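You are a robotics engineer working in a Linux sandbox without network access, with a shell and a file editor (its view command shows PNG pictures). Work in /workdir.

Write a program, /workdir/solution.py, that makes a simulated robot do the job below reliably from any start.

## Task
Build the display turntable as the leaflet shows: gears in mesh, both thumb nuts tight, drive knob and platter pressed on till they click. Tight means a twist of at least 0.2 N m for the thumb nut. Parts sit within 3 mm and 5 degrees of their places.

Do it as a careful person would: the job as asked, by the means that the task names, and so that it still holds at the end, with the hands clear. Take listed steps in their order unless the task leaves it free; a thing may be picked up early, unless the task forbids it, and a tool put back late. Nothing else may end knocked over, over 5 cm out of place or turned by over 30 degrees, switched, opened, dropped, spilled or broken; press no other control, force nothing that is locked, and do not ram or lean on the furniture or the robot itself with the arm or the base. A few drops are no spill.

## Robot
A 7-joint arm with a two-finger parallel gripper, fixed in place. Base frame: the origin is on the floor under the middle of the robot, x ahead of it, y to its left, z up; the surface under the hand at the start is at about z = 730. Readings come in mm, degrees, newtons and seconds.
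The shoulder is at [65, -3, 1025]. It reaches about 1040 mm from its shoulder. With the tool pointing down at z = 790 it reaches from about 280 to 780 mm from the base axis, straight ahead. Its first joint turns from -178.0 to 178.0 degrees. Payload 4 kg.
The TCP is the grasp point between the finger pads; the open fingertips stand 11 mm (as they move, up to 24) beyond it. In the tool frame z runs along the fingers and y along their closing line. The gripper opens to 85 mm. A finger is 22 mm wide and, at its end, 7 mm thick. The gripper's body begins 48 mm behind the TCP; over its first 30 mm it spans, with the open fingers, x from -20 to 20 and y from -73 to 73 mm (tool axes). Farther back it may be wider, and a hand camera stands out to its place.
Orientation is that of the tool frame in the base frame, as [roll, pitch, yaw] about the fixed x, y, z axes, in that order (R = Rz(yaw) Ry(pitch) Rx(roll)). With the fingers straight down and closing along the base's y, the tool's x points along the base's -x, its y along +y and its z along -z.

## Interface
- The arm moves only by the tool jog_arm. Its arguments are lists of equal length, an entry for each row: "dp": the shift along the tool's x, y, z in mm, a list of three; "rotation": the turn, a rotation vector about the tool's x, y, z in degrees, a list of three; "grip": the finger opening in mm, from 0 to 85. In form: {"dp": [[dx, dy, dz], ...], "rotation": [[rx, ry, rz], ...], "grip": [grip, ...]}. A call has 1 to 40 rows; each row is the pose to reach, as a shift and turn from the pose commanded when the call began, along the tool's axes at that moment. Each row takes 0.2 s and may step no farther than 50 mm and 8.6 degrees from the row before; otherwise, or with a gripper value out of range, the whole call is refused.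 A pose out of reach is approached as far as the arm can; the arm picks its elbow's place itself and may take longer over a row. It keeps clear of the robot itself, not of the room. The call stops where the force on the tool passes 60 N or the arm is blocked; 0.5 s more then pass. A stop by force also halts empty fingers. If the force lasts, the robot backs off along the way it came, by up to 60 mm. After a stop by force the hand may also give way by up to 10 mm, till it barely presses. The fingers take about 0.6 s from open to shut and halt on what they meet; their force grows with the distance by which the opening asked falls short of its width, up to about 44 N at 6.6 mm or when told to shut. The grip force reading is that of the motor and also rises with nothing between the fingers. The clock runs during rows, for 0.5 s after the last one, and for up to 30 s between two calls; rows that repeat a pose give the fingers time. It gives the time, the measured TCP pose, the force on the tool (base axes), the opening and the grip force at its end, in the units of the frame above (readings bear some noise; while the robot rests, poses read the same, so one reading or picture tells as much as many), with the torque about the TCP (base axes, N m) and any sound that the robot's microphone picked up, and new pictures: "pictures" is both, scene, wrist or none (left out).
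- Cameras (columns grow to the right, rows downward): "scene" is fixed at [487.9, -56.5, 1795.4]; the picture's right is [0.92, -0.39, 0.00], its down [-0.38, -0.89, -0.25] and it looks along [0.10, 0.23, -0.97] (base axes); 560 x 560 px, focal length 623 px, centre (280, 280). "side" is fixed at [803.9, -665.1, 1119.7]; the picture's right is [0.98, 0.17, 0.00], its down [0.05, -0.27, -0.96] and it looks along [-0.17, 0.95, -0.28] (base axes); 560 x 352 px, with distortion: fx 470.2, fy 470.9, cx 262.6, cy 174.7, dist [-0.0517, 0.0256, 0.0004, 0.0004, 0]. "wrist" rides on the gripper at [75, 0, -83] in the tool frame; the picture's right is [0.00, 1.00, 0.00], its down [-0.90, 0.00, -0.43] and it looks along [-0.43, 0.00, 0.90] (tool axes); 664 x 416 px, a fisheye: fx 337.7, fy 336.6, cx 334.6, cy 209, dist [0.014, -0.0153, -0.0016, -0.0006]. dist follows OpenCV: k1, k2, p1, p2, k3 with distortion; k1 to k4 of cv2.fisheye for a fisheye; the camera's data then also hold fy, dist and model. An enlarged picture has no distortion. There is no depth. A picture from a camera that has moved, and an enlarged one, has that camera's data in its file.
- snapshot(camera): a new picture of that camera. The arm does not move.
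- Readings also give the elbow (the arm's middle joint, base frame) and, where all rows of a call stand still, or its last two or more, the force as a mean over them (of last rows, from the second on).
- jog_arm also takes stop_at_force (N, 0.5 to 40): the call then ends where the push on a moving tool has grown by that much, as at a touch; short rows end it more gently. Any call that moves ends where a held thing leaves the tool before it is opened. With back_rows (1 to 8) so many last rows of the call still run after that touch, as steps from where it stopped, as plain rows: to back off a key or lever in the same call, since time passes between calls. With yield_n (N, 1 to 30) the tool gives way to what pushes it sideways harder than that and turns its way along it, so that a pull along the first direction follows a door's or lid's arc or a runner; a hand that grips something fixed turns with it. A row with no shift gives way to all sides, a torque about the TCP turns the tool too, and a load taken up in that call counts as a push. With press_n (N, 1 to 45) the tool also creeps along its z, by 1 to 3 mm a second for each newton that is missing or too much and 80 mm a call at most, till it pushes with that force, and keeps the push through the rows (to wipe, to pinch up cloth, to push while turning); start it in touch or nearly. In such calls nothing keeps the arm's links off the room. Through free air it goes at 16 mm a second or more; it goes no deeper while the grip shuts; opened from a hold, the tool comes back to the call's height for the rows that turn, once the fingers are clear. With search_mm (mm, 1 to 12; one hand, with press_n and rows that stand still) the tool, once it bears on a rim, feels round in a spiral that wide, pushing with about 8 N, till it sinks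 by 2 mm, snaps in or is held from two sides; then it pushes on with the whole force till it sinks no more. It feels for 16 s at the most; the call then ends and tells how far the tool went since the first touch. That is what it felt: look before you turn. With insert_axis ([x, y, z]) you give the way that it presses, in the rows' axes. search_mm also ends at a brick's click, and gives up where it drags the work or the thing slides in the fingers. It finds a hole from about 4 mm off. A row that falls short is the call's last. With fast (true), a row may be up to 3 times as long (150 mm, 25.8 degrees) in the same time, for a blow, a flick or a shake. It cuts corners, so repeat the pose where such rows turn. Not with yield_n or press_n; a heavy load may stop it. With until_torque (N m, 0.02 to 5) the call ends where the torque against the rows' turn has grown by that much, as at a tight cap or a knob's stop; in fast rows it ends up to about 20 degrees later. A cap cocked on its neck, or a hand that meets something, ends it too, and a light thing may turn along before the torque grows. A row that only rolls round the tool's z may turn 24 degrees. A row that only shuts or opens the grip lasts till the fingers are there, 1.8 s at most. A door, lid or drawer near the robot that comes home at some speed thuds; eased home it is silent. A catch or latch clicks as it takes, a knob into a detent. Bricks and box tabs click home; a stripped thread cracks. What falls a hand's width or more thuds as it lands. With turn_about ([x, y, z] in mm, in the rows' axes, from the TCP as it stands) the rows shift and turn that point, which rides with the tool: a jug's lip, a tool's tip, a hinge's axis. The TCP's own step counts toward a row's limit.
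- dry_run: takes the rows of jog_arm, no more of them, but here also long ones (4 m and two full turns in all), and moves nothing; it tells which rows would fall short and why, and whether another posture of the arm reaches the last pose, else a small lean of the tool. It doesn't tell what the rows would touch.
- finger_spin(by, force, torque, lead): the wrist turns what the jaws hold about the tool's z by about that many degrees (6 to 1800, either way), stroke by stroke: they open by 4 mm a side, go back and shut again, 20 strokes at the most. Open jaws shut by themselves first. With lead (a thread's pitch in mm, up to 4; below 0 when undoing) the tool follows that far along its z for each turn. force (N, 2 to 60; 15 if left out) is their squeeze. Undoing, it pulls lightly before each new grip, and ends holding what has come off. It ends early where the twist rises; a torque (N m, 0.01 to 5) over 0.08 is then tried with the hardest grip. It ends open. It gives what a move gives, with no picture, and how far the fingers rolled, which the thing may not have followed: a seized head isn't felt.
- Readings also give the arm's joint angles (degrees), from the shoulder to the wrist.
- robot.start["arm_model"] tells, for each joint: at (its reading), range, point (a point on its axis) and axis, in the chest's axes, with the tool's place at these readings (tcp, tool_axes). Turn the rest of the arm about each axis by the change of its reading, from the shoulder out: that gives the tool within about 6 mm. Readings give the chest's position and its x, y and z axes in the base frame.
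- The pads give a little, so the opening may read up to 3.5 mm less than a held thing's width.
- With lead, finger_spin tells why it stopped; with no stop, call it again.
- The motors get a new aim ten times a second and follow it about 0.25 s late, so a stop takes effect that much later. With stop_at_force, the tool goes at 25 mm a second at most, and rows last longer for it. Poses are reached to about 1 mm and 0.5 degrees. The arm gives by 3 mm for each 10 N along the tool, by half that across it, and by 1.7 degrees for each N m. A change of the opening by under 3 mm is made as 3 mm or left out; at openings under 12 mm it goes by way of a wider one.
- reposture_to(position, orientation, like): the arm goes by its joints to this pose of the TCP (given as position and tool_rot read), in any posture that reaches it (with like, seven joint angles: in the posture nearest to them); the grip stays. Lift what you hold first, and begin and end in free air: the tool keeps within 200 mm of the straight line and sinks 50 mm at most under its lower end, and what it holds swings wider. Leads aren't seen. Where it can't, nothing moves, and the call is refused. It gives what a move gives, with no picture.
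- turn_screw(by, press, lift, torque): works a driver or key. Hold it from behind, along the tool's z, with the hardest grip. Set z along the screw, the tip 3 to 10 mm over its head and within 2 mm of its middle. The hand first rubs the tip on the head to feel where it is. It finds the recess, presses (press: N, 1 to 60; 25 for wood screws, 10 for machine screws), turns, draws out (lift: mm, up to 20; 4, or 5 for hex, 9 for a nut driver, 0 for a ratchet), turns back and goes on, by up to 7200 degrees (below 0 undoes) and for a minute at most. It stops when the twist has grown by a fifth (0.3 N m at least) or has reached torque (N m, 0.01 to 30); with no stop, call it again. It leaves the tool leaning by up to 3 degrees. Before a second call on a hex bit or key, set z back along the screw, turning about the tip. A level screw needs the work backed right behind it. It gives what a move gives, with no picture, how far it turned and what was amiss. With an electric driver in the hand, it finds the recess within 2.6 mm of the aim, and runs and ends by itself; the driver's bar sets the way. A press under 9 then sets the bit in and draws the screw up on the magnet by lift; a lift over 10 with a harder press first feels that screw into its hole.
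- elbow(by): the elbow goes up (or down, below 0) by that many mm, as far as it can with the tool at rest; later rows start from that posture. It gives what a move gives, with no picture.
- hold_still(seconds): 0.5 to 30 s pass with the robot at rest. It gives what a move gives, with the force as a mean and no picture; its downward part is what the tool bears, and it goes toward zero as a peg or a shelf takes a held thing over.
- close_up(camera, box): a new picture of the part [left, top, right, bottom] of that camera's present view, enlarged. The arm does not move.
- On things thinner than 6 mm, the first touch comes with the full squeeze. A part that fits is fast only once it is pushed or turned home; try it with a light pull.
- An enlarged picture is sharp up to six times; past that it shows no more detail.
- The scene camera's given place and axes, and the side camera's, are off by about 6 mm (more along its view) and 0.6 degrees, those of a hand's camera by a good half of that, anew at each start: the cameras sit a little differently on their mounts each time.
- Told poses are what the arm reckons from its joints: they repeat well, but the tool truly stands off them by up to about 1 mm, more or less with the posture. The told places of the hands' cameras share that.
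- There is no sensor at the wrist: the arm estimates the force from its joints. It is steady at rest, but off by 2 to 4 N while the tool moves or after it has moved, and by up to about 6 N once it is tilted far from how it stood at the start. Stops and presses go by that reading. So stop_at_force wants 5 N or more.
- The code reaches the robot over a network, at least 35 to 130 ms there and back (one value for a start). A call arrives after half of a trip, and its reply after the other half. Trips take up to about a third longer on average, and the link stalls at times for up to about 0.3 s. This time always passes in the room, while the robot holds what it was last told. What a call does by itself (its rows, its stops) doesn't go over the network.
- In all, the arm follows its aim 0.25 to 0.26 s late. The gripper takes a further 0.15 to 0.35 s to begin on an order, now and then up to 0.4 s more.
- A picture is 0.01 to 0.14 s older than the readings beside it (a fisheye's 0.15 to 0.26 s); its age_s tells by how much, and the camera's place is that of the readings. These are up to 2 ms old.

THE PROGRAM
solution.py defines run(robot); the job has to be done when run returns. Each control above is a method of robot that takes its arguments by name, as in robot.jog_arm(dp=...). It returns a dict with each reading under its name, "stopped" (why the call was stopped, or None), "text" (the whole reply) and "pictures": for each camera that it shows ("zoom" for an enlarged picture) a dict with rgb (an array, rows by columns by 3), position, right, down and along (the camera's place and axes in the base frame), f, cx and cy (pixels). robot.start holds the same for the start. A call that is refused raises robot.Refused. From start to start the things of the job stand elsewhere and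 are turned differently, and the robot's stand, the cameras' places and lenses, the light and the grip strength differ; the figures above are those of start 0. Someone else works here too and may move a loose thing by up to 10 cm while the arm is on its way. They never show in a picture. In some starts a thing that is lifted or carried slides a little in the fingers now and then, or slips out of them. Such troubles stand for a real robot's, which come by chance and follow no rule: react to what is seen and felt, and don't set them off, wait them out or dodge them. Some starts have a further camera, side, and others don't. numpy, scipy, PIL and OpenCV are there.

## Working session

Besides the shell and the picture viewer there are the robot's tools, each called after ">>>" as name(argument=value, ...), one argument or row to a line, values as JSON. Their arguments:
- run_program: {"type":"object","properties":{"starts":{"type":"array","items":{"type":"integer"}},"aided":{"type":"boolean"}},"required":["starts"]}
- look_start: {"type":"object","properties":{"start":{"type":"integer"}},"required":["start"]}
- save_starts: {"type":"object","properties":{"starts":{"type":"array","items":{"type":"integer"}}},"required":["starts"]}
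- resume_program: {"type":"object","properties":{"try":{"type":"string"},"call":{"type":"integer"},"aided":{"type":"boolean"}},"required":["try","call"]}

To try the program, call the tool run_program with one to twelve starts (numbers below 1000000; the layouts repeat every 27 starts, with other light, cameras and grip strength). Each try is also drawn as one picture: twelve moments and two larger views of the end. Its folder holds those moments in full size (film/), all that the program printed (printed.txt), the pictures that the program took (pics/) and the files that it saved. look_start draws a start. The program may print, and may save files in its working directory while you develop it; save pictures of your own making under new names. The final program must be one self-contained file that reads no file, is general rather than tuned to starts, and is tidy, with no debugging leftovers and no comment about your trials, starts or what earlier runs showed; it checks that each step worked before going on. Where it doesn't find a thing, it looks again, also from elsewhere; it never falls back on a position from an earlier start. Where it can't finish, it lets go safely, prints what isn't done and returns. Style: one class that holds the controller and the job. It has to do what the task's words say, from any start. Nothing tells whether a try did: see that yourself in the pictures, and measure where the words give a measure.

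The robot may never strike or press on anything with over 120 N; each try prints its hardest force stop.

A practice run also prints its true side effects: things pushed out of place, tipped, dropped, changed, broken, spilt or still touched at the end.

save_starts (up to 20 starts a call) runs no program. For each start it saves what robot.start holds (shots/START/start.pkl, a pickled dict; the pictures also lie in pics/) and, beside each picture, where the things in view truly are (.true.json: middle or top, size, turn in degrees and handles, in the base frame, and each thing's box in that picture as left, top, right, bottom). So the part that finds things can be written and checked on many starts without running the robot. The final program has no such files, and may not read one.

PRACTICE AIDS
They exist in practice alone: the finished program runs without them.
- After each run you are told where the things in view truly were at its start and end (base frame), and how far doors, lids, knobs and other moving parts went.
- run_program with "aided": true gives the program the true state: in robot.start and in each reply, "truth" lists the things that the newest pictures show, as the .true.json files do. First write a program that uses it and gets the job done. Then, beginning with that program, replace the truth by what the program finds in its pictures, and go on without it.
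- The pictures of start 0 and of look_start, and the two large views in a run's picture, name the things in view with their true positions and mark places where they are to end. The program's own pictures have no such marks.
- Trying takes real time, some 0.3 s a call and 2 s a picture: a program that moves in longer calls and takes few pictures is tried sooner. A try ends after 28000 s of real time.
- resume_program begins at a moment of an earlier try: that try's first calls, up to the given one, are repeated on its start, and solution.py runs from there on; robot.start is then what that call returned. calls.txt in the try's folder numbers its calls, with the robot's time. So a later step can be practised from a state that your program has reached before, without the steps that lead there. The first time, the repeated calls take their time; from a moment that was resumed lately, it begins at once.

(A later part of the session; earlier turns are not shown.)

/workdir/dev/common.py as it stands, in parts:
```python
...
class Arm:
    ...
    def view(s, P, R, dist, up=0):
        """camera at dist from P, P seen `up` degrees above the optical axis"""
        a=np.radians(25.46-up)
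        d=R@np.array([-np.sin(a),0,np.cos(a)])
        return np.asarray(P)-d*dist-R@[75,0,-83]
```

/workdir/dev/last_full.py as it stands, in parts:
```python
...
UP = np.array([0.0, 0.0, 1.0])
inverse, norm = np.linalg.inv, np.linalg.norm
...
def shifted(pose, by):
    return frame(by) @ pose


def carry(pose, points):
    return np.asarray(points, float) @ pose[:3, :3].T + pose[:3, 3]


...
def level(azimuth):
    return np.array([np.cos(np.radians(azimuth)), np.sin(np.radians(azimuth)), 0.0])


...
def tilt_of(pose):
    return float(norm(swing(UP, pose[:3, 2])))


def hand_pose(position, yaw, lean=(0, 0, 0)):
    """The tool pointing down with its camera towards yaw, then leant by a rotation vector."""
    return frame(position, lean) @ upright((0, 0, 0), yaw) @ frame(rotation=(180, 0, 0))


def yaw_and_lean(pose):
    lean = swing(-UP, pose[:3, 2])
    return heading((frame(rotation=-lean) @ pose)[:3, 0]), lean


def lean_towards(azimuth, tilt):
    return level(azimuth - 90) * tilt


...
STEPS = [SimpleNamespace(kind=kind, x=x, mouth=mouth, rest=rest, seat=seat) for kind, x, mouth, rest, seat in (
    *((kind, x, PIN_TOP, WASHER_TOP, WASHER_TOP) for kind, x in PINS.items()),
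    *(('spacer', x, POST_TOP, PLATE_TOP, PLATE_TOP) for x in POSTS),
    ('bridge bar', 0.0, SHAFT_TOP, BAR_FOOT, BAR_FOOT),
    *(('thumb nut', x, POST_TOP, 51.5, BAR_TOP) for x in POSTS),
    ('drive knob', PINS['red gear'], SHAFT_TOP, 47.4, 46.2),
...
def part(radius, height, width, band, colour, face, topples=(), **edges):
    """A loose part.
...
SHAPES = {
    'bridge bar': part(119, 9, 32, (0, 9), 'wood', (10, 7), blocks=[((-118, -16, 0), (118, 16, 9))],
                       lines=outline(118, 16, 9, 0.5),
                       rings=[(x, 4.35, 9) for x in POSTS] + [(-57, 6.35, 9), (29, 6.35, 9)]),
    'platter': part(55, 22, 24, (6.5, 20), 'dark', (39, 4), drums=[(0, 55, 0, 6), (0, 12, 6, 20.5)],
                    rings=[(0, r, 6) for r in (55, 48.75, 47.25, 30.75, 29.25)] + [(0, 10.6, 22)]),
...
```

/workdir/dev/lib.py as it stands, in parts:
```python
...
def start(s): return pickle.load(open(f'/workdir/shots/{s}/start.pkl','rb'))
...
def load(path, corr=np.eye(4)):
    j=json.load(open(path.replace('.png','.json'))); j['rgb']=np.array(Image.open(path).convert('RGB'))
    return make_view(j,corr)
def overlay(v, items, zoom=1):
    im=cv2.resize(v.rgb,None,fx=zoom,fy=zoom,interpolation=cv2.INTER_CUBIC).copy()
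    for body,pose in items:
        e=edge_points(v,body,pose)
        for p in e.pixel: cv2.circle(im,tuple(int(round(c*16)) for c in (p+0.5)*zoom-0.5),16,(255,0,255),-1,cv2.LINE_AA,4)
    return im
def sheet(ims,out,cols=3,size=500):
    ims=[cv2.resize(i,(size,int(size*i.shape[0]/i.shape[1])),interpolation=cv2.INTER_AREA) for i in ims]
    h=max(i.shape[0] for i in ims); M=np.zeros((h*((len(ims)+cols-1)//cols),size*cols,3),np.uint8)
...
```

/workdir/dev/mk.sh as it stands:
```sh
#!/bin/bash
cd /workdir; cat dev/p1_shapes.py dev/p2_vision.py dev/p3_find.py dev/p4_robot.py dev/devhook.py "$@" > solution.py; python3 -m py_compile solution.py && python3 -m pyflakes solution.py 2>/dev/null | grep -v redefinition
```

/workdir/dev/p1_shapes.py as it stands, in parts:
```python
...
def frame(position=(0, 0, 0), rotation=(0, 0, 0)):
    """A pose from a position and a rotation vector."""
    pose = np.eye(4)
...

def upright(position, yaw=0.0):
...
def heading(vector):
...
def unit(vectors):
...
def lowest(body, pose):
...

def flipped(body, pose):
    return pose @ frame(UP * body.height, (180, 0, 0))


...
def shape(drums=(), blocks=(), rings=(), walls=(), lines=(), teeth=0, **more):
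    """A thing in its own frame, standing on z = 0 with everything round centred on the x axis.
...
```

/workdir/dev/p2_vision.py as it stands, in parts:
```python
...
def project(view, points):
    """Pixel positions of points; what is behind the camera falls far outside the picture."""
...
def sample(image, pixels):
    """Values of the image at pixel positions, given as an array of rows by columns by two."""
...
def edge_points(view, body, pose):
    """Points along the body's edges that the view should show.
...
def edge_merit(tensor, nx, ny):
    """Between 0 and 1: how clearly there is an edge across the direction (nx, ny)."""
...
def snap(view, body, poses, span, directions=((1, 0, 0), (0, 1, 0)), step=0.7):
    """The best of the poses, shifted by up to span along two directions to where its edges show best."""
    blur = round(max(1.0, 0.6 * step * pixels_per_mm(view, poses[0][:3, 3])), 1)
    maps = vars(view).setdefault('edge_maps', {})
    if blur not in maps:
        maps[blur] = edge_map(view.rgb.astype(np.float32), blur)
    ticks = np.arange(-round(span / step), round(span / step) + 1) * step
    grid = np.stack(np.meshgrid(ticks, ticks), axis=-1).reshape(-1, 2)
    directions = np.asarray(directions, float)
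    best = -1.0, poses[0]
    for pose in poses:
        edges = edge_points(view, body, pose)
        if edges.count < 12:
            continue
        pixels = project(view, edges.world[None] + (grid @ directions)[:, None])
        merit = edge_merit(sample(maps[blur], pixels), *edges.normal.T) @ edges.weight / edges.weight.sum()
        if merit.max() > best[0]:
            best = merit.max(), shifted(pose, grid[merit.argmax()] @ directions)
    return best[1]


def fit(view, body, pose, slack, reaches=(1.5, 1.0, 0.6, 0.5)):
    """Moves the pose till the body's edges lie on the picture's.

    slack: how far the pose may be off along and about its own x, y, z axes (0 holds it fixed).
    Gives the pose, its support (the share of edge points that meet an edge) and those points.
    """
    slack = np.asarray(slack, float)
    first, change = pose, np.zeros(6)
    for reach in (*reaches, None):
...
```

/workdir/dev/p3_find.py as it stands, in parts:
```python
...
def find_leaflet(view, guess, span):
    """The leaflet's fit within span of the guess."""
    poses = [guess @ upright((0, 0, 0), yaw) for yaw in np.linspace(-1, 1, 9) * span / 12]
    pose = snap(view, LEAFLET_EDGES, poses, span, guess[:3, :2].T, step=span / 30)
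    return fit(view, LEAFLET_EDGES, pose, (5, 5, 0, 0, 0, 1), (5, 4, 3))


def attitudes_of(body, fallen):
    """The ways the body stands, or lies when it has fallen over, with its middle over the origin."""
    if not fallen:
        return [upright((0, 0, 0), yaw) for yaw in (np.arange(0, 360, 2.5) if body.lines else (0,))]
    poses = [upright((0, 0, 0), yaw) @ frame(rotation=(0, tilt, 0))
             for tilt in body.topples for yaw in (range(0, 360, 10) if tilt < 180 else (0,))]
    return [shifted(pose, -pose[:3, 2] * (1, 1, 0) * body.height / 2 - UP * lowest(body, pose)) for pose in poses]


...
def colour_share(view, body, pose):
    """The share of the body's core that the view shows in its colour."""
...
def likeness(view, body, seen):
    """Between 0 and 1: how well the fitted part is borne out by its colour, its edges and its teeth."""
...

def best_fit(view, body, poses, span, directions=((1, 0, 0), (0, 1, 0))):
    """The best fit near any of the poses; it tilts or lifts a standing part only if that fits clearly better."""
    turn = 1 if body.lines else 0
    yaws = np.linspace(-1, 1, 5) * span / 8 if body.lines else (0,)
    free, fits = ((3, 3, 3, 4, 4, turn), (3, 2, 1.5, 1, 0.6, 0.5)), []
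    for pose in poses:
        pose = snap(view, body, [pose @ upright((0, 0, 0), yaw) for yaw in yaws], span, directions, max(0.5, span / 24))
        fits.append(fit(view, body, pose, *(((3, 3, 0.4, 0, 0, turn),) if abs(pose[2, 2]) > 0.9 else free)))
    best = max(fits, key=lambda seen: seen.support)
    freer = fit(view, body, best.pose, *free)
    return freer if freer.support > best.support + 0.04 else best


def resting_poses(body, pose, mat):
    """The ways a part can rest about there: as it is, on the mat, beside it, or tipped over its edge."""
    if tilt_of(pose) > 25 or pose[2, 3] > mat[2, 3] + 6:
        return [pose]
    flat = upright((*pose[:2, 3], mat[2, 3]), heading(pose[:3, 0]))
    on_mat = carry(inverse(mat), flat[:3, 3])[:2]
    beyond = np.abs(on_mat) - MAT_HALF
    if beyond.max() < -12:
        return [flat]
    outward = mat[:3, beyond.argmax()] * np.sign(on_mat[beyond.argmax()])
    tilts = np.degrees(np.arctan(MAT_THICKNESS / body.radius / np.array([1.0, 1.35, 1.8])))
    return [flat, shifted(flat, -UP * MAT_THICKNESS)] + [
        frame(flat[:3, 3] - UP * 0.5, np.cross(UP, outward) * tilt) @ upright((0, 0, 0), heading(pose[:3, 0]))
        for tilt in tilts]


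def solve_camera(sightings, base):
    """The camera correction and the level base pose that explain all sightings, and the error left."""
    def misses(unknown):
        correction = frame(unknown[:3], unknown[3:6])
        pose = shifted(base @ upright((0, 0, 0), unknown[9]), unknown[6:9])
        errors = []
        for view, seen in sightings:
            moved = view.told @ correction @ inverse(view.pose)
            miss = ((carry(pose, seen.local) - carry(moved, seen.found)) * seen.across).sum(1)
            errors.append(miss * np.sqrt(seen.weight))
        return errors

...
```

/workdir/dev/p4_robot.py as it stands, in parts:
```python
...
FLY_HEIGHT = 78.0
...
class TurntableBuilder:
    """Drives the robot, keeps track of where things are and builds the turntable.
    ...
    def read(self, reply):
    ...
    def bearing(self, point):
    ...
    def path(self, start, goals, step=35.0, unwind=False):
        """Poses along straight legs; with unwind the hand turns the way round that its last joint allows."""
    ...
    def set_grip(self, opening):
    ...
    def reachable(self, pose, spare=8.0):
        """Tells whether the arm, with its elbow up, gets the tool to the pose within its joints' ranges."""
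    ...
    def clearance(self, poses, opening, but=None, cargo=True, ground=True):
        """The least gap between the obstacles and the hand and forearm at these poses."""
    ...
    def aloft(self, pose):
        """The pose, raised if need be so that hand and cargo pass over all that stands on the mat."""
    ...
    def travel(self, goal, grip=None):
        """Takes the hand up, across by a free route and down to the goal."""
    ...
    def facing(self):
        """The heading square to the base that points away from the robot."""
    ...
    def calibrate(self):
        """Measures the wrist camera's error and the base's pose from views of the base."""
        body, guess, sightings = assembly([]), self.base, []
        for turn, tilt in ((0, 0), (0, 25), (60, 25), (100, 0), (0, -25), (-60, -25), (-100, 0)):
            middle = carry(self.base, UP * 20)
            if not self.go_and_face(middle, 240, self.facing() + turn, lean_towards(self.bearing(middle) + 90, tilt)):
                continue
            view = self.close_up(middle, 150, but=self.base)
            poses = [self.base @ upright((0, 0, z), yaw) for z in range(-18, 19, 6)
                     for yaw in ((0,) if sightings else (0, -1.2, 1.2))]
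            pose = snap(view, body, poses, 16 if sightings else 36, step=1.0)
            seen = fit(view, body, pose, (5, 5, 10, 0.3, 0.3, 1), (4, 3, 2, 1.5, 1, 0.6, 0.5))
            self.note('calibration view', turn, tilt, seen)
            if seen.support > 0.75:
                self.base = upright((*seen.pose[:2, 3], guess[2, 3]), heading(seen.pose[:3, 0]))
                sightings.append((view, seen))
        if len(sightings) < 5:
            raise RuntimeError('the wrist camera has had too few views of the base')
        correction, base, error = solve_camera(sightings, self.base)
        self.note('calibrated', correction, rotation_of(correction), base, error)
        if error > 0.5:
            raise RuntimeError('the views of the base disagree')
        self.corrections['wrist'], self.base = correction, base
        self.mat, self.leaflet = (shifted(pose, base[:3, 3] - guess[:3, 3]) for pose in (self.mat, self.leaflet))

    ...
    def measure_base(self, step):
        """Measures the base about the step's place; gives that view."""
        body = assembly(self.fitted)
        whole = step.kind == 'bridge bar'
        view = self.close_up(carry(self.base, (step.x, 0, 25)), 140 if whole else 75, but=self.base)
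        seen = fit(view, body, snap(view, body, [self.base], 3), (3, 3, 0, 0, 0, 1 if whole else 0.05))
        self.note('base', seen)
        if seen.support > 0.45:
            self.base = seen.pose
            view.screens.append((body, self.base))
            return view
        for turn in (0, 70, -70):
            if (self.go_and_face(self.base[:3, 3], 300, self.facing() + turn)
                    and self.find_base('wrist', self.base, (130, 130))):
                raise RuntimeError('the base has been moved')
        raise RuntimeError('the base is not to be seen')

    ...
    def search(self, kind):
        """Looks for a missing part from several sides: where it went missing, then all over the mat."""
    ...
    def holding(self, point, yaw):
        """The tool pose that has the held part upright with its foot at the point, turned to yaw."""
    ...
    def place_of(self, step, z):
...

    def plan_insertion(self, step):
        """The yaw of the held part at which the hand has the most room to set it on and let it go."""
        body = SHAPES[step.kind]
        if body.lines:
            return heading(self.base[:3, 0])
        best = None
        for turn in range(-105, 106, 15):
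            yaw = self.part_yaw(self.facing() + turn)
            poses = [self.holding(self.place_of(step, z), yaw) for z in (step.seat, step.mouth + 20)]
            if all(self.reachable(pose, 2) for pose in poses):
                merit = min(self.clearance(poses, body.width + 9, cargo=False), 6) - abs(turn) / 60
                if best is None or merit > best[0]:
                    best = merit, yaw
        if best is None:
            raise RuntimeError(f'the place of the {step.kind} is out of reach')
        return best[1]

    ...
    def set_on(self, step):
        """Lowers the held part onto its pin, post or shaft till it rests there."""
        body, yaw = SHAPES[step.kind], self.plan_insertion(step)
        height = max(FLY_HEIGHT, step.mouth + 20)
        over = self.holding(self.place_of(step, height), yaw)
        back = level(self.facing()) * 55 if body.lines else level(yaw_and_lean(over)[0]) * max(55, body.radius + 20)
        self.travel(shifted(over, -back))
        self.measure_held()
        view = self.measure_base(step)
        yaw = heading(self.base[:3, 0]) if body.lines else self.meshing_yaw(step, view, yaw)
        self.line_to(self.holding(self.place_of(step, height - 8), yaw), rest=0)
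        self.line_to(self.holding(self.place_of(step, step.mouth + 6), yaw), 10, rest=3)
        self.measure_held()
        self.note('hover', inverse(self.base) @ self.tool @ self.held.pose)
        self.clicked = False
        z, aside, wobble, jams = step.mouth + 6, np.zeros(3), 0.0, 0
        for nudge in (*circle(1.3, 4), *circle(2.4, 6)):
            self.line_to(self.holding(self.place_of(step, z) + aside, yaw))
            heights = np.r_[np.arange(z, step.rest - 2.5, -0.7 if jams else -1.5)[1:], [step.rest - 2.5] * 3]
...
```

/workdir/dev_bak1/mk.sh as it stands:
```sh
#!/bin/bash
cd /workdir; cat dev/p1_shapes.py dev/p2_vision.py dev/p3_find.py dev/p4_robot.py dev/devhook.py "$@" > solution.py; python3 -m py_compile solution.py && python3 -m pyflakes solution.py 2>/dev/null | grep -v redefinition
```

```bash
cd /workdir; python3 - <<'EOF'
s=open('dev/p4_robot.py').read()
def sub(old,new):
    global s
    assert s.count(old)==1, old
    s=s.replace(old,new)
sub('''    def plan_insertion(self, step):''','''    def stand_off(self, step, yaw):
        """The tool pose short of the step's place from which the camera sees that place past the held part."""
        body = SHAPES[step.kind]
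        over = self.holding(self.place_of(step, max(FLY_HEIGHT, step.mouth + 20)), yaw)
        back = level(self.facing()) * 55 if body.lines else level(yaw_and_lean(over)[0]) * max(55, body.radius + 20)
        return shifted(over, -back)

    def plan_insertion(self, step):''')
sub('''            if all(self.reachable(pose, 2) for pose in poses):
                merit = min(self.clearance(poses, body.width + 9, cargo=False), 6) - abs(turn) / 60
''','''            poses.append(self.stand_off(step, yaw))
            if all(self.reachable(pose, 3) for pose in poses):
                merit = min(self.clearance(poses, body.width + 9, cargo=False), 6) - abs(turn) / 40
''')
sub('''        height = max(FLY_HEIGHT, step.mouth + 20)
        over = self.holding(self.place_of(step, height), yaw)
        back = level(self.facing()) * 55 if body.lines else level(yaw_and_lean(over)[0]) * max(55, body.radius + 20)
        self.travel(shifted(over, -back))
''','''        self.travel(self.stand_off(step, yaw))
''')
sub("self.place_of(step, height - 8), yaw), rest=0)","self.place_of(step, max(FLY_HEIGHT - 8, step.mouth + 12)), yaw), rest=0)")
open('dev/p4_robot.py','w').write(s)
EOF
cat > dev/inject.py <<'EOF'

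_set_on = TurntableBuilder.set_on
_dropped = []
DROP = range(11)
SHARE = (0.1, 0.6)
LEAN = (0, 60)
def set_on(self, step):
    i = [s is step for s in STEPS].index(True)
    rng = np.random.default_rng(int(abs(self.base[0, 3]) * 0) + int(self.robot.start['joint angles'][0] * 10) % 1000 * 20 + i)
    if i in DROP and i not in _dropped:
        _dropped.append(i)
        here = self.aim[:3, 3]
        for _ in range(50):
            at = here + (self.place_of(step, 100) - here) * rng.uniform(*SHARE)
            yaw = self.bearing(at) + rng.uniform(-40, 40)
            lean = rng.uniform(*LEAN) * (step.kind not in ('bridge bar', 'platter'))
            if step.kind == 'bridge bar': yaw = yaw_and_lean(self.aim)[0]
            tool = self.aloft(hand_pose((*at[:2], 760), yaw, lean_towards(yaw, lean)))
            if self.reachable(tool) and self.clearance([tool], 85) > 5:
                self.travel(tool)
                self.note('dropped', step.kind, self.tool @ self.held.pose, lean)
                self.set_grip(SHAPES[step.kind].width + 25)
                self.set_grip(0)
    _set_on(self, step)
TurntableBuilder.set_on = set_on
_measure_part = TurntableBuilder.measure_part
def measure_part(self, kind, poses, span, but=None):
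    pose = _measure_part(self, kind, poses, span, but)
    for t in self.robot.truth or []:
        if t['name'] == kind and norm(np.array(t['centre'][:2]) - poses[0][:2, 3]) < 60:
            self.note('   truth', {k: v for k, v in t.items() if k not in ('box', 'name')}, None if pose is None else (np.round(carry(pose, UP * SHAPES[kind].height / 2), 1), round(tilt_of(pose))))
    return pose
TurntableBuilder.measure_part = measure_part
EOF
dev/mk.sh dev/inject.py
```

```text
(no output)
```

>>> run_program(
  starts=[8,9,10],
  aided=true,
)

```text
start 8: the program ran to its end; ended at 150 s after 91 calls; force stops 0; side effects: none; picture: runs/016_start8/film.png
truly, at the start (base frame, mm): turntable base middle [534.0, 401.0, 760.0], turned -43.0 degrees; red gear middle [434.0, 756.0, 754.0], turned 96.0 degrees; yellow gear middle [266.0, 390.0, 742.0], turned 48.0 degrees; white gear middle [366.0, 551.0, 754.0], turned 135.0 degrees; bridge bar middle [402.0, 367.0, 736.0], turned 121.0 degrees; spacer middle [278.0, 578.0, 743.0], turned -32.0 degrees; spacer middle [239.0, 463.0, 743.0], turned 63.0 degrees; model mount middle [737.0, 264.0, 765.0], turned 54.0 degrees; thumb nut middle [811.0, 389.0, 738.0], turned 177.0 degrees; thumb nut middle [533.0, 213.0, 738.0], turned 33.0 degrees; drive knob middle [648.0, 253.0, 742.0], turned 150.0 degrees; platter middle [709.0, 77.0, 743.0], turned 147.0 degrees; leaflet middle [618.0, 564.0, 865.0], turned -47.0 degrees
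truly, at the end (base frame, mm): turntable base middle [534.0, 401.0, 760.0], turned -43.0 degrees; red gear middle [434.0, 756.0, 754.0], turned 96.0 degrees; yellow gear middle [266.0, 390.0, 742.0], turned 48.0 degrees; white gear middle [446.0, 517.0, 762.0], turned 133.0 degrees; bridge bar middle [402.0, 367.0, 736.0], turned 121.0 degrees; spacer middle [278.0, 578.0, 743.0], turned -32.0 degrees; spacer middle [239.0, 463.0, 743.0], turned 63.0 degrees; model mount middle [737.0, 264.0, 765.0], turned 54.0 degrees; thumb nut middle [811.0, 389.0, 738.0], turned 177.0 degrees; thumb nut middle [533.0, 213.0, 738.0], turned 33.0 degrees; drive knob middle [648.0, 253.0, 742.0], turned 150.0 degrees; platter middle [709.0, 77.0, 743.0], turned 147.0 degrees; leaflet middle [618.0, 564.0, 865.0], turned -47.0 degrees
the white gear has slipped out of the fingers; trying again
there is no free grasp on the white gear; trying again
there is no free grasp on the white gear; trying again
there is no free grasp on the white gear; trying again
there is no free grasp on the white gear; trying again
there is no free grasp on the white gear; trying again
there is no free grasp on the white gear; trying again
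Stopped: giving up on the white gear.
Not done: white gear, yellow gear, red gear, spacer, spacer, bridge bar, thumb nut, thumb nut, drive knob, platter, model mount

start 9: the program ran to its end; ended at 157 s after 90 calls; force stops 0; side effects: none; picture: runs/016_start9/film.png
truly, at the start (base frame, mm): turntable base middle [616.0, 44.0, 760.0], turned -89.0 degrees; red gear middle [646.0, 374.0, 754.0], turned 159.0 degrees; yellow gear middle [640.0, 272.0, 742.0], turned 116.0 degrees; white gear middle [502.0, 261.0, 754.0], turned -60.0 degrees; bridge bar middle [500.0, 54.0, 736.0], turned 101.0 degrees; spacer middle [461.0, 339.0, 743.0], turned 21.0 degrees; spacer middle [572.0, 388.0, 743.0], turned -104.0 degrees; model mount middle [762.0, -290.0, 765.0], turned 66.0 degrees; thumb nut middle [706.0, -223.0, 738.0], turned 49.0 degrees; thumb nut middle [662.0, -298.0, 738.0], turned 56.0 degrees; drive knob middle [488.0, -235.0, 742.0], turned -153.0 degrees; platter middle [607.0, -181.0, 743.0], turned -103.0 degrees; leaflet middle [789.0, 45.0, 865.0], turned -90.0 degrees
truly, at the end (base frame, mm): turntable base middle [616.0, 44.0, 760.0], turned -89.0 degrees; red gear middle [646.0, 374.0, 754.0], turned 159.0 degrees; yellow gear middle [640.0, 272.0, 742.0], turned 116.0 degrees; white gear middle [648.0, 239.0, 748.0], turned -32.0 degrees; bridge bar middle [500.0, 54.0, 736.0], turned 101.0 degrees; spacer middle [461.0, 339.0, 743.0], turned 21.0 degrees; spacer middle [572.0, 388.0, 743.0], turned -104.0 degrees; model mount middle [762.0, -290.0, 765.0], turned 66.0 degrees; thumb nut middle [706.0, -223.0, 738.0], turned 49.0 degrees; thumb nut middle [662.0, -298.0, 738.0], turned 56.0 degrees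; drive knob middle [488.0, -235.0, 742.0], turned -153.0 degrees; platter middle [607.0, -181.0, 743.0], turned -103.0 degrees; leaflet middle [789.0, 45.0, 865.0], turned -90.0 degrees
the fingers have not closed on the white gear; trying again
the white gear has slipped out of the fingers; trying again
there is no free grasp on the white gear; trying again
there is no free grasp on the white gear; trying again
there is no free grasp on the white gear; trying again
there is no free grasp on the white gear; trying again
there is no free grasp on the white gear; trying again
Stopped: giving up on the white gear.
Not done: white gear, yellow gear, red gear, spacer, spacer, bridge bar, thumb nut, thumb nut, drive knob, platter, model mount

start 10: the program ran to its end; ended at 218 s after 139 calls; force stops 0; side effects: none; picture: runs/016_start10/film.png
truly, at the start (base frame, mm): turntable base middle [540.0, 268.0, 760.0], turned 135.0 degrees; red gear middle [434.0, 621.0, 754.0], turned -60.0 degrees; yellow gear middle [391.0, 209.0, 742.0], turned -151.0 degrees; white gear middle [359.0, 390.0, 754.0], turned 73.0 degrees; bridge bar middle [492.0, 205.0, 736.0], turned -44.0 degrees; spacer middle [253.0, 313.0, 741.0], turned 171.0 degrees; spacer middle [375.0, 573.0, 743.0], turned -16.0 degrees; model mount middle [727.0, 17.0, 765.0], turned -40.0 degrees; thumb nut middle [642.0, -31.0, 738.0], turned 97.0 degrees; thumb nut middle [650.0, 89.0, 738.0], turned -81.0 degrees; drive knob middle [613.0, 34.0, 742.0], turned 72.0 degrees; platter middle [762.0, 129.0, 743.0], turned -48.0 degrees; leaflet middle [636.0, 420.0, 865.0], turned -46.0 degrees
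truly, at the end (base frame, mm): turntable base middle [540.0, 268.0, 760.0], turned 135.0 degrees; red gear middle [434.0, 621.0, 754.0], turned -60.0 degrees; yellow gear middle [478.0, 226.0, 751.0], turned 167.0 degrees; white gear middle [520.0, 289.0, 768.0], turned 14.0 degrees; bridge bar middle [492.0, 205.0, 736.0], turned -44.0 degrees; spacer middle [253.0, 313.0, 741.0], turned 171.0 degrees; spacer middle [375.0, 573.0, 743.0], turned -16.0 degrees; model mount middle [727.0, 17.0, 765.0], turned -40.0 degrees; thumb nut middle [642.0, -31.0, 738.0], turned 97.0 degrees; thumb nut middle [650.0, 89.0, 738.0], turned -81.0 degrees; drive knob middle [613.0, 34.0, 742.0], turned 72.0 degrees; platter middle [762.0, 129.0, 743.0], turned -48.0 degrees; leaflet middle [636.0, 420.0, 865.0], turned -46.0 degrees
the white gear has slipped out of the fingers; trying again
the yellow gear has slipped out of the fingers; trying again
there is no free grasp on the yellow gear; trying again
there is no free grasp on the yellow gear; trying again
there is no free grasp on the yellow gear; trying again
there is no free grasp on the yellow gear; trying again
there is no free grasp on the yellow gear; trying again
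there is no free grasp on the yellow gear; trying again
Stopped: giving up on the yellow gear.
Not done: yellow gear, red gear, spacer, spacer, bridge bar, thumb nut, thumb nut, drive knob, platter, model mount
```

```bash
cd /workdir; for s in 8 9 10; do echo == $s; n=$(grep -n '] dropped' runs/016_start$s/log.txt | tail -1 | cut -d: -f1); tail -n +$n runs/016_start$s/log.txt | grep -v '  #' | head -16 | cut -c1-260; done; ls runs/016_start8/pics | tail -30 | grep png
```

```text
== 8
[56] dropped white gear (448.85 518.13 821.89 | yaw -48.95 tip -9.82 -16.74) 19.91
[58] TROUBLE the white gear has slipped out of the fingers
[61] part white gear <(557.59 381.33 746.08 | yaw -42.71 tip 0.00 0.00) sup 0.23 n 200> 0.83 0.12
[63] candidate white gear <(455.99 517.09 761.05 | yaw 25.03 tip 39.12 18.85) sup 0.49 n 74> 0.49
[64] part white gear <(454.31 520.09 759.42 | yaw 25.03 tip 39.07 17.92) sup 0.42 n 74> 0.88 0.42
[64]    truth {'centre': [446.0, 517.0, 762.0], 'size': [65.0, 65.0, 44.0], 'yaw': 133.0, 'tilt': 15, 'foot_top_z': [731.0, 792.0]} None
[64] candidate white gear <(450.99 511.36 759.52 | yaw -54.99 tip 26.18 -36.45) sup 0.57 n 109> 0.57
[65] part white gear <(450.44 510.91 760.99 | yaw -55.04 tip 27.46 -36.88) sup 0.33 n 116> 0.83 0.33
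[65]    truth {'centre': [446.0, 517.0, 762.0], 'size': [65.0, 65.0, 44.0], 'yaw': 133.0, 'tilt': 15, 'foot_top_z': [731.0, 792.0]} None
[65] candidate white gear <(446.50 519.06 778.49 | yaw 137.29 tip -34.35 31.55) sup 0.58 n 112> 0.58
[66] part white gear <(447.03 518.99 778.11 | yaw 137.25 tip -32.40 32.21) sup 0.44 n 100> 0.83 0.44
[66]    truth {'centre': [446.0, 517.0, 762.0], 'size': [65.0, 65.0, 44.0], 'yaw': 133.0, 'tilt': 15, 'foot_top_z': [731.0, 792.0]} None
[68] candidate white gear <(449.45 522.65 761.80 | yaw 75.01 tip 12.58 45.14) sup 0.43 n 88> 0.43
[69] part white gear <(449.09 523.10 762.94 | yaw 75.01 tip 12.37 45.10) sup 0.40 n 88> 1.00 0.40
[69]    truth {'centre': [446.0, 517.0, 762.0], 'size': [65.0, 65.0, 44.0], 'yaw': 133.0, 'tilt': 15, 'foot_top_z': [731.0, 792.0]} None
[69] candidate white gear <(442.62 521.08 776.88 | yaw 107.63 tip -16.34 37.18) sup 0.47 n 76> 0.47
== 9
[67] dropped white gear (603.03 162.29 817.99 | yaw -93.24 tip -10.03 -6.43) 12.13
[69] TROUBLE the white gear has slipped out of the fingers
[72] part white gear <(618.73 18.84 754.99 | yaw -89.57 tip 0.64 1.90) sup 0.29 n 199> 0.88 0.15
[74] candidate white gear <(664.82 240.55 762.37 | yaw 0.03 tip 44.53 1.08) sup 0.78 n 112> 0.78
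[75] part white gear <(664.86 240.14 762.92 | yaw 0.02 tip 44.77 1.11) sup 0.83 n 116> 1.00 0.83
[75]    truth {'centre': [648.0, 239.0, 748.0], 'size': [65.0, 65.0, 44.0], 'yaw': -32.0, 'tilt': 129, 'foot_top_z': [702.0, 795.0]} (array([647.7, 239.7, 749.2]), 129)
[75] TROUBLE there is no free grasp on the white gear
[78] part white gear <(619.21 13.26 746.69 | yaw -89.58 tip 0.00 0.00) sup 0.20 n 200> 0.67 0.10
[78] TROUBLE there is no free grasp on the white gear
[81] part white gear <(619.15 13.16 746.72 | yaw -89.58 tip 0.00 0.00) sup 0.23 n 200> 0.83 0.12
[81] TROUBLE there is no free grasp on the white gear
[84] part white gear <(618.01 14.13 746.20 | yaw -89.61 tip 1.61 -2.62) sup 0.26 n 202> 0.58 0.14
[84] TROUBLE there is no free grasp on the white gear
[87] part white gear <(619.10 13.21 746.70 | yaw -89.58 tip 0.00 0.00) sup 0.20 n 200> 0.62 0.10
[87] TROUBLE there is no free grasp on the white gear
== 10
[89] dropped yellow gear (482.45 225.30 823.15 | yaw -80.18 tip -30.38 4.53) 32.17
[91] TROUBLE the yellow gear has slipped out of the fingers
[95] part yellow gear <(556.19 255.70 753.30 | yaw 134.85 tip 0.00 0.00) sup 0.21 n 137> 0.00 0.00
[98] candidate yellow gear <(377.21 199.33 752.13 | yaw -124.95 tip -25.99 -33.98) sup 0.38 n 128> 0.38
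[99] part yellow gear <(379.05 196.07 751.95 | yaw -124.98 tip -26.55 -33.06) sup 0.15 n 128> 1.00 0.15
[99] candidate yellow gear <(386.48 187.15 755.08 | yaw -146.66 tip -34.71 -34.93) sup 0.61 n 147> 0.61
[100] part yellow gear <(388.13 185.48 755.06 | yaw -146.70 tip -34.72 -34.99) sup 0.52 n 146> 1.00 0.52
[100] candidate yellow gear <(488.42 230.14 763.23 | yaw -134.93 tip -33.86 -28.63) sup 0.51 n 100> 0.51
[101] part yellow gear <(489.01 229.40 762.86 | yaw -134.70 tip -35.74 -28.09) sup 0.37 n 103> 0.62 0.37
[101]    truth {'centre': [478.0, 226.0, 751.0], 'size': [45.0, 45.0, 20.0], 'yaw': 167.0, 'tilt': 0, 'foot_top_z': [741.0, 761.0]} None
[101] candidate yellow gear <(488.64 231.33 774.56 | yaw -135.16 tip -28.07 -30.59) sup 0.54 n 94> 0.54
[102] part yellow gear <(489.37 231.03 776.57 | yaw -135.16 tip -27.58 -31.09) sup 0.37 n 94> 0.58 0.37
[102]    truth {'centre': [478.0, 226.0, 751.0], 'size': [45.0, 45.0, 20.0], 'yaw': 167.0, 'tilt': 0, 'foot_top_z': [741.0, 761.0]} None
[104] candidate yellow gear <(474.15 245.13 766.45 | yaw -95.18 tip -5.31 -39.88) sup 0.49 n 90> 0.49
[105] part yellow gear <(477.29 247.67 766.73 | yaw -95.15 tip -4.62 -40.67) sup 0.39 n 90> 0.46 0.39
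[105]    truth {'centre': [478.0, 226.0, 751.0], 'size': [45.0, 45.0, 20.0], 'yaw': 167.0, 'tilt': 0, 'foot_top_z': [741.0, 761.0]} None
077_zoom.png
080_wrist.png
081_zoom.png
082_zoom.png
083_zoom.png
086_wrist.png
087_zoom.png
088_zoom.png
091_wrist.png
092_zoom.png
096_zoom.png
099_zoom.png
102_zoom.png
106_zoom.png
109_zoom.png
```

```bash
cd /workdir; cat dev/mont.py; for s in 8 9 10; do ls runs/016_start$s/pics | grep png | tail -22 | tr '\n' ' '; echo; done
```

```text
import sys, glob, numpy as np
from PIL import Image, ImageDraw
def mont(files, out, cols=3, size=500):
    ims=[]
    for f in files:
        im=Image.open(f).convert('RGB'); s=size/max(im.size); im=im.resize((int(im.size[0]*s),int(im.size[1]*s)),Image.LANCZOS)
        ImageDraw.Draw(im).text((3,3),f.split('/')[-1],fill=(255,0,255)); ims.append(im)
    h=max(i.size[1] for i in ims); rows=(len(ims)+cols-1)//cols
    M=Image.new('RGB',(size*cols,h*rows))
    for k,im in enumerate(ims): M.paste(im,((k%cols)*size,(k//cols)*h))
    M.save(out)
if __name__=='__main__':
    mont(sys.argv[4:], sys.argv[1], int(sys.argv[2]), int(sys.argv[3]))
054_zoom.png 057_zoom.png 058_wrist.png 059_zoom.png 062_zoom.png 063_wrist.png 070_zoom.png 077_zoom.png 080_wrist.png 081_zoom.png 082_zoom.png 083_zoom.png 086_wrist.png 087_zoom.png 088_zoom.png 091_wrist.png 092_zoom.png 096_zoom.png 099_zoom.png 102_zoom.png 106_zoom.png 109_zoom.png 
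047_wrist.png 048_zoom.png 049_zoom.png 050_zoom.png 053_wrist.png 054_zoom.png 056_zoom.png 057_wrist.png 067_zoom.png 069_zoom.png 070_wrist.png 071_zoom.png 074_zoom.png 075_wrist.png 082_zoom.png 089_zoom.png 092_wrist.png 093_zoom.png 097_zoom.png 100_zoom.png 103_zoom.png 107_zoom.png 
124_zoom.png 125_zoom.png 128_wrist.png 129_zoom.png 132_wrist.png 133_zoom.png 134_zoom.png 136_wrist.png 137_zoom.png 138_zoom.png 140_zoom.png 141_zoom.png 142_zoom.png 144_wrist.png 145_zoom.png 146_zoom.png 147_zoom.png 150_zoom.png 154_zoom.png 157_zoom.png 160_zoom.png 163_zoom.png 
```

```bash
cd /workdir; python3 dev/mont.py /tmp/m.png 3 480 runs/016_start8/pics/080_wrist.png runs/016_start9/pics/092_wrist.png runs/016_start10/pics/136_wrist.png runs/016_start8/pics/082_zoom.png runs/016_start9/pics/093_zoom.png runs/016_start10/pics/137_zoom.png
```

```text
(no output)
```

View /tmp/m.png

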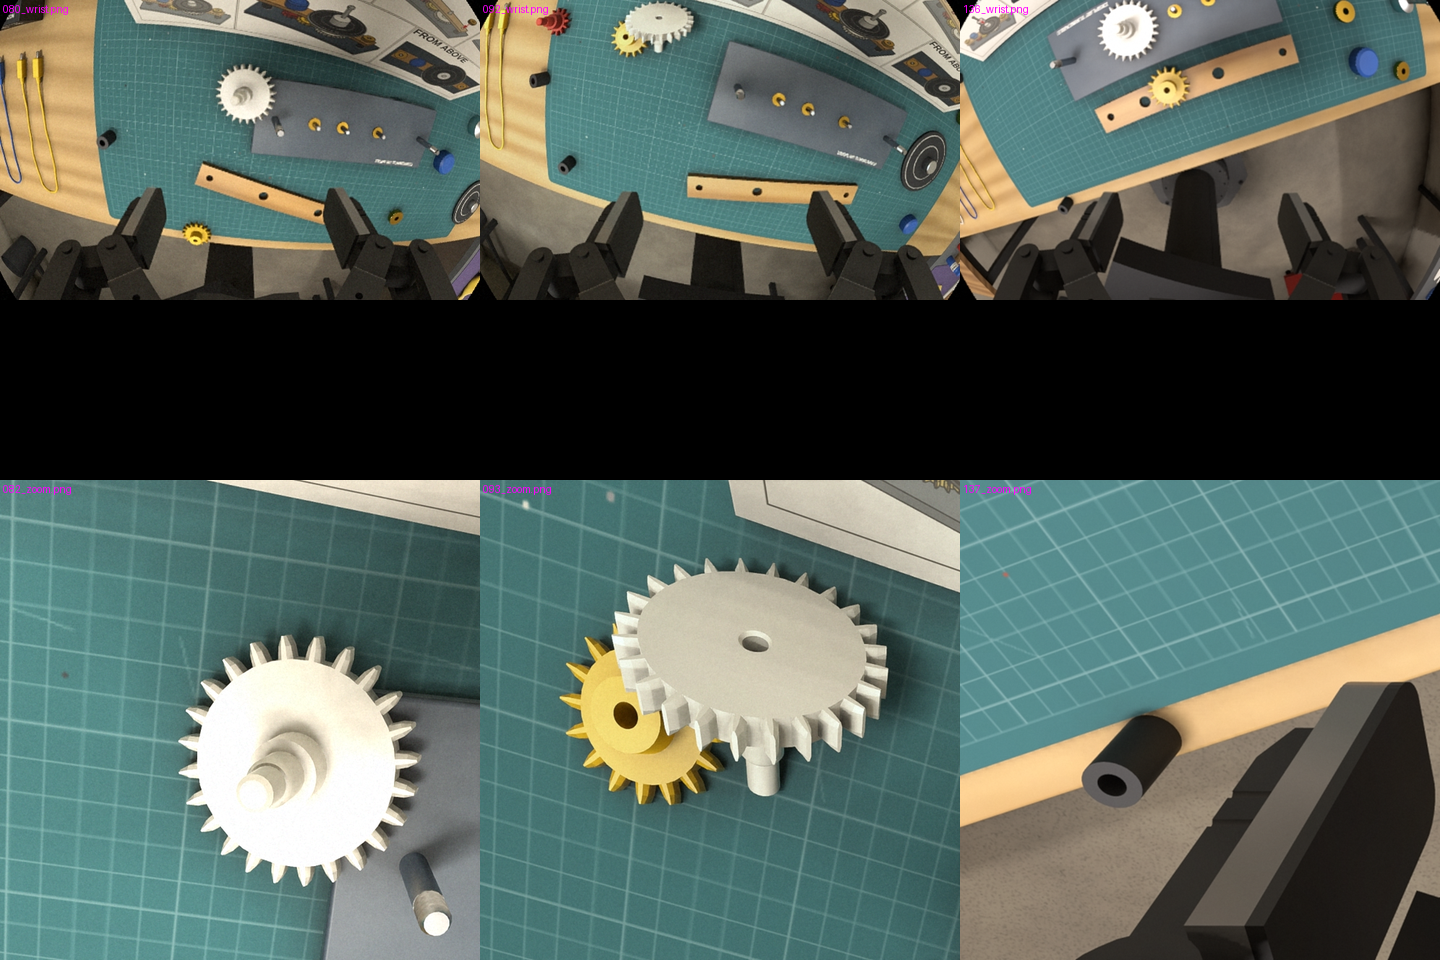

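```bash
cd /workdir; cp -r dev /workdir/dev_bak2; python3 - <<'EOF'
def sub(old,new,n=1):
    global s
    assert s.count(old)==n, (s.count(old),old)
    s=s.replace(old,new)
s=open('dev/p2_vision.py').read()
sub('''    """The best of the poses, shifted by up to span along two directions to where its edges show best."""''',
'''    """The poses, each shifted by up to span along two directions to where its edges show best; the best first."""''')
a=s.index("    best = -1.0, poses[0]"); b=s.index("def fit(view")
s=s[:a]+'''    rated = []
    for pose in poses:
        edges = edge_points(view, body, pose)
        if edges.count >= 12:
            pixels = project(view, edges.world[None] + (grid @ directions)[:, None])
            merit = (edge_merit(sample(maps[blur], pixels), *edges.normal.T) - 0.2) @ edges.weight
            rated.append((merit.max(), shifted(pose, grid[merit.argmax()] @ directions)))
    return [pose for _, pose in sorted(rated, key=lambda each: -each[0])] or poses


'''+s[b:]
open('dev/p2_vision.py','w').write(s)
s=open('dev/p3_find.py').read()
sub("guess[:3, :2].T, step=span / 30)","guess[:3, :2].T, step=span / 30)[0]")
sub('''    """The ways the body stands, or lies when it has fallen over, with its middle over the origin."""
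    if not fallen:
        return [upright((0, 0, 0), yaw) for yaw in (np.arange(0, 360, 2.5) if body.lines else (0,))]
    poses = [upright((0, 0, 0), yaw) @ frame(rotation=(0, tilt, 0))
             for tilt in body.topples for yaw in (range(0, 360, 10) if tilt < 180 else (0,))]
    return [shifted(pose, -pose[:3, 2] * (1, 1, 0) * body.height / 2 - UP * lowest(body, pose)) for pose in poses]
''','''    """The ways the body stands, and lies if it may have fallen over, with its middle over the origin."""
    standing = [upright((0, 0, 0), yaw) for yaw in (np.arange(0, 360, 2.5) if body.lines else (0,))]
    lying = [upright((0, 0, 0), yaw) @ frame(rotation=(0, tilt, 0))
             for tilt in (body.topples if fallen else ()) for yaw in (range(0, 360, 10) if tilt < 180 else (0,))]
    return standing + [shifted(pose, -middle_of(body, pose) * (1, 1, 0) - UP * lowest(body, pose)) for pose in lying]
''')
a=s.index("def best_fit("); b=s.index("def resting_poses")
s=s[:a]+'''def best_fit(view, body, poses, span, directions=((1, 0, 0), (0, 1, 0))):
    """The best fit near any of the poses; it tilts or lifts a standing part only if that fits clearly better."""
    turn = 1 if body.lines else 0
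    yaws = np.linspace(-1, 1, 5) * span / 8 if body.lines else (0,)
    free, fits = ((3, 3, 3, 4, 4, turn), (3, 2, 1.5, 1, 0.6, 0.5)), []
    for pose in poses:
        turned = [pose @ upright((0, 0, 0), yaw) for yaw in yaws]
        pose = snap(view, body, turned, span, directions, max(0.5, span / 24))[0]
        fits.append(fit(view, body, pose, *(((3, 3, 0.4, 0, 0, turn),) if tilt_of(pose) < 12 else free)))
    best = max(fits, key=lambda seen: (seen.support - 0.4) * seen.count)
    freer = fit(view, body, best.pose, *free)
    return freer if freer.support > best.support + 0.04 else best


def cap(half_angle, count):
    """Rotation vectors that tip the vertical to directions spread evenly within half_angle of it."""
    tilts = np.degrees(np.arccos(1 - np.arange(count) / count * (1 - np.cos(np.radians(half_angle)))))
    return [level(137.5 * k) * tilt for k, tilt in enumerate(tilts)]


def tumbled_poses(view, body, guess, span):
    """The likeliest poses of a part that lies anyhow, also on top of things, within span of where the guess shows."""
    sight, across = unit(view.pose[:3, 3] - middle_of(body, guess)), view.pose[:3, :2].T

    def variants(pose, turns, lifts):
        middle = middle_of(body, pose)
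        return [frame(middle + sight * lift, turn) @ shifted(pose, -middle) for turn in turns for lift in lifts]

    start = upright(middle_of(body, guess) - UP * body.height / 2, heading(guess[:3, 0]))
    rough = variants(start, cap(180 if body.topples else 35, 140), (-18, 0, 18))
    poses = []
    for pose in snap(view, body, rough, span, across, span / 8)[:8]:
        for spread, lift in ((18, 9), (7, 4)):
            turns = [pose[:3, :3] @ turn for turn in cap(spread if body.topples else spread / 3, 14)]
            pose = snap(view, body, variants(pose, turns, (-lift, 0, lift)), spread / 4, across, spread / 16)[0]
        poses.append(fit(view, body, pose, (5, 5, 5, 5, 5, 1 if body.lines else 0), (3, 2, 1.5, 1, 0.6)).pose)
    return poses


'''+s[b:]
open('dev/p3_find.py','w').write(s)
s=open('dev/p1_shapes.py').read()
sub('''def flipped(body''','''def middle_of(body, pose):
    return carry(pose, UP * body.height / 2)


def flipped(body''')
open('dev/p1_shapes.py','w').write(s)
s=open('dev/p4_robot.py').read()
sub("16 if sightings else 36, step=1.0)","16 if sightings else 36, step=1.0)[0]")
sub("snap(view, body, [self.base], 3),","snap(view, body, [self.base], 3)[0],")
open('dev/p4_robot.py','w').write(s)
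EOF
cat > dev/t8.py <<'EOF'
import sys,re; sys.path.insert(0,'dev')
from lib import *
def corr(run):
    f=f'/workdir/runs/{run}/log.txt'
    import os
    if not os.path.exists(f): f=f'/workdir/runs/{run}/printed.txt'
    m=re.search(r'calibrated \((\S+) (\S+) (\S+) \|.*?\) \[(\S+), (\S+), (\S+)\]',open(f).read()); v=[float(x) for x in m.groups()]
    return frame(v[:3],v[3:])
ims=[]
for run,kind,c in (('016_start8','white gear',(446,517,762)),('016_start9','white gear',(648,239,748)),('016_start10','yellow gear',(478,226,751))):
    body=SHAPES[kind]; n=0
    for f in sorted(glob.glob(f'/workdir/runs/{run}/pics/*_zoom.png'))[-24:]:
        v=load(f,corr(run)); px=project(v,np.array(c,float))
        if (np.abs(px/v.rgb.shape[1::-1]-0.5)>0.15).any() or colour_share(v,body,upright(np.array(c)-UP*body.height/2))<0.3: continue
        n+=1
        if n>3: break
        t=time.time(); guess=upright(np.array(c)-UP*body.height/2+(5,-4,-8))
        poses=tumbled_poses(v,body,guess,16); seen=best_fit(v,body,poses,2)
        print(run,f[-12:],np.round(middle_of(body,seen.pose)-c,1),round(tilt_of(seen.pose)),round(seen.support,2),seen.count,round(likeness(v,body,seen),2),round(time.time()-t,1),[round(tilt_of(p)) for p in poses])
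        ims.append(overlay(v,[(body,seen.pose)]))
sheet(ims,'/tmp/m.png',3,400)
EOF
python3 dev/t8.py
```

```text
016_start8 081_zoom.png [-0.4 -0.1  0.2] 15 0.86 200 1.0 3.9 [12, 15, 13, 12, 9, 11, 16, 11]
016_start8 082_zoom.png [2.5 0.4 0.6] 12 0.57 203 0.81 3.9 [11, 10, 10, 12, 13, 12, 12, 17]
016_start8 087_zoom.png [-0.2 -0.2  0. ] 15 0.97 187 1.0 3.7 [16, 16, 16, 15, 16, 16, 16, 15]
016_start9 093_zoom.png [-8.3 -0.8  7.4] 17 0.5 217 0.27 3.6 [31, 17, 17, 28, 13, 22, 32, 100]
016_start10 141_zoom.png [0.3 0.1 0.5] 0 0.91 137 0.87 2.5 [0, 0, 0, 0, 27, 0, 89, 88]
```

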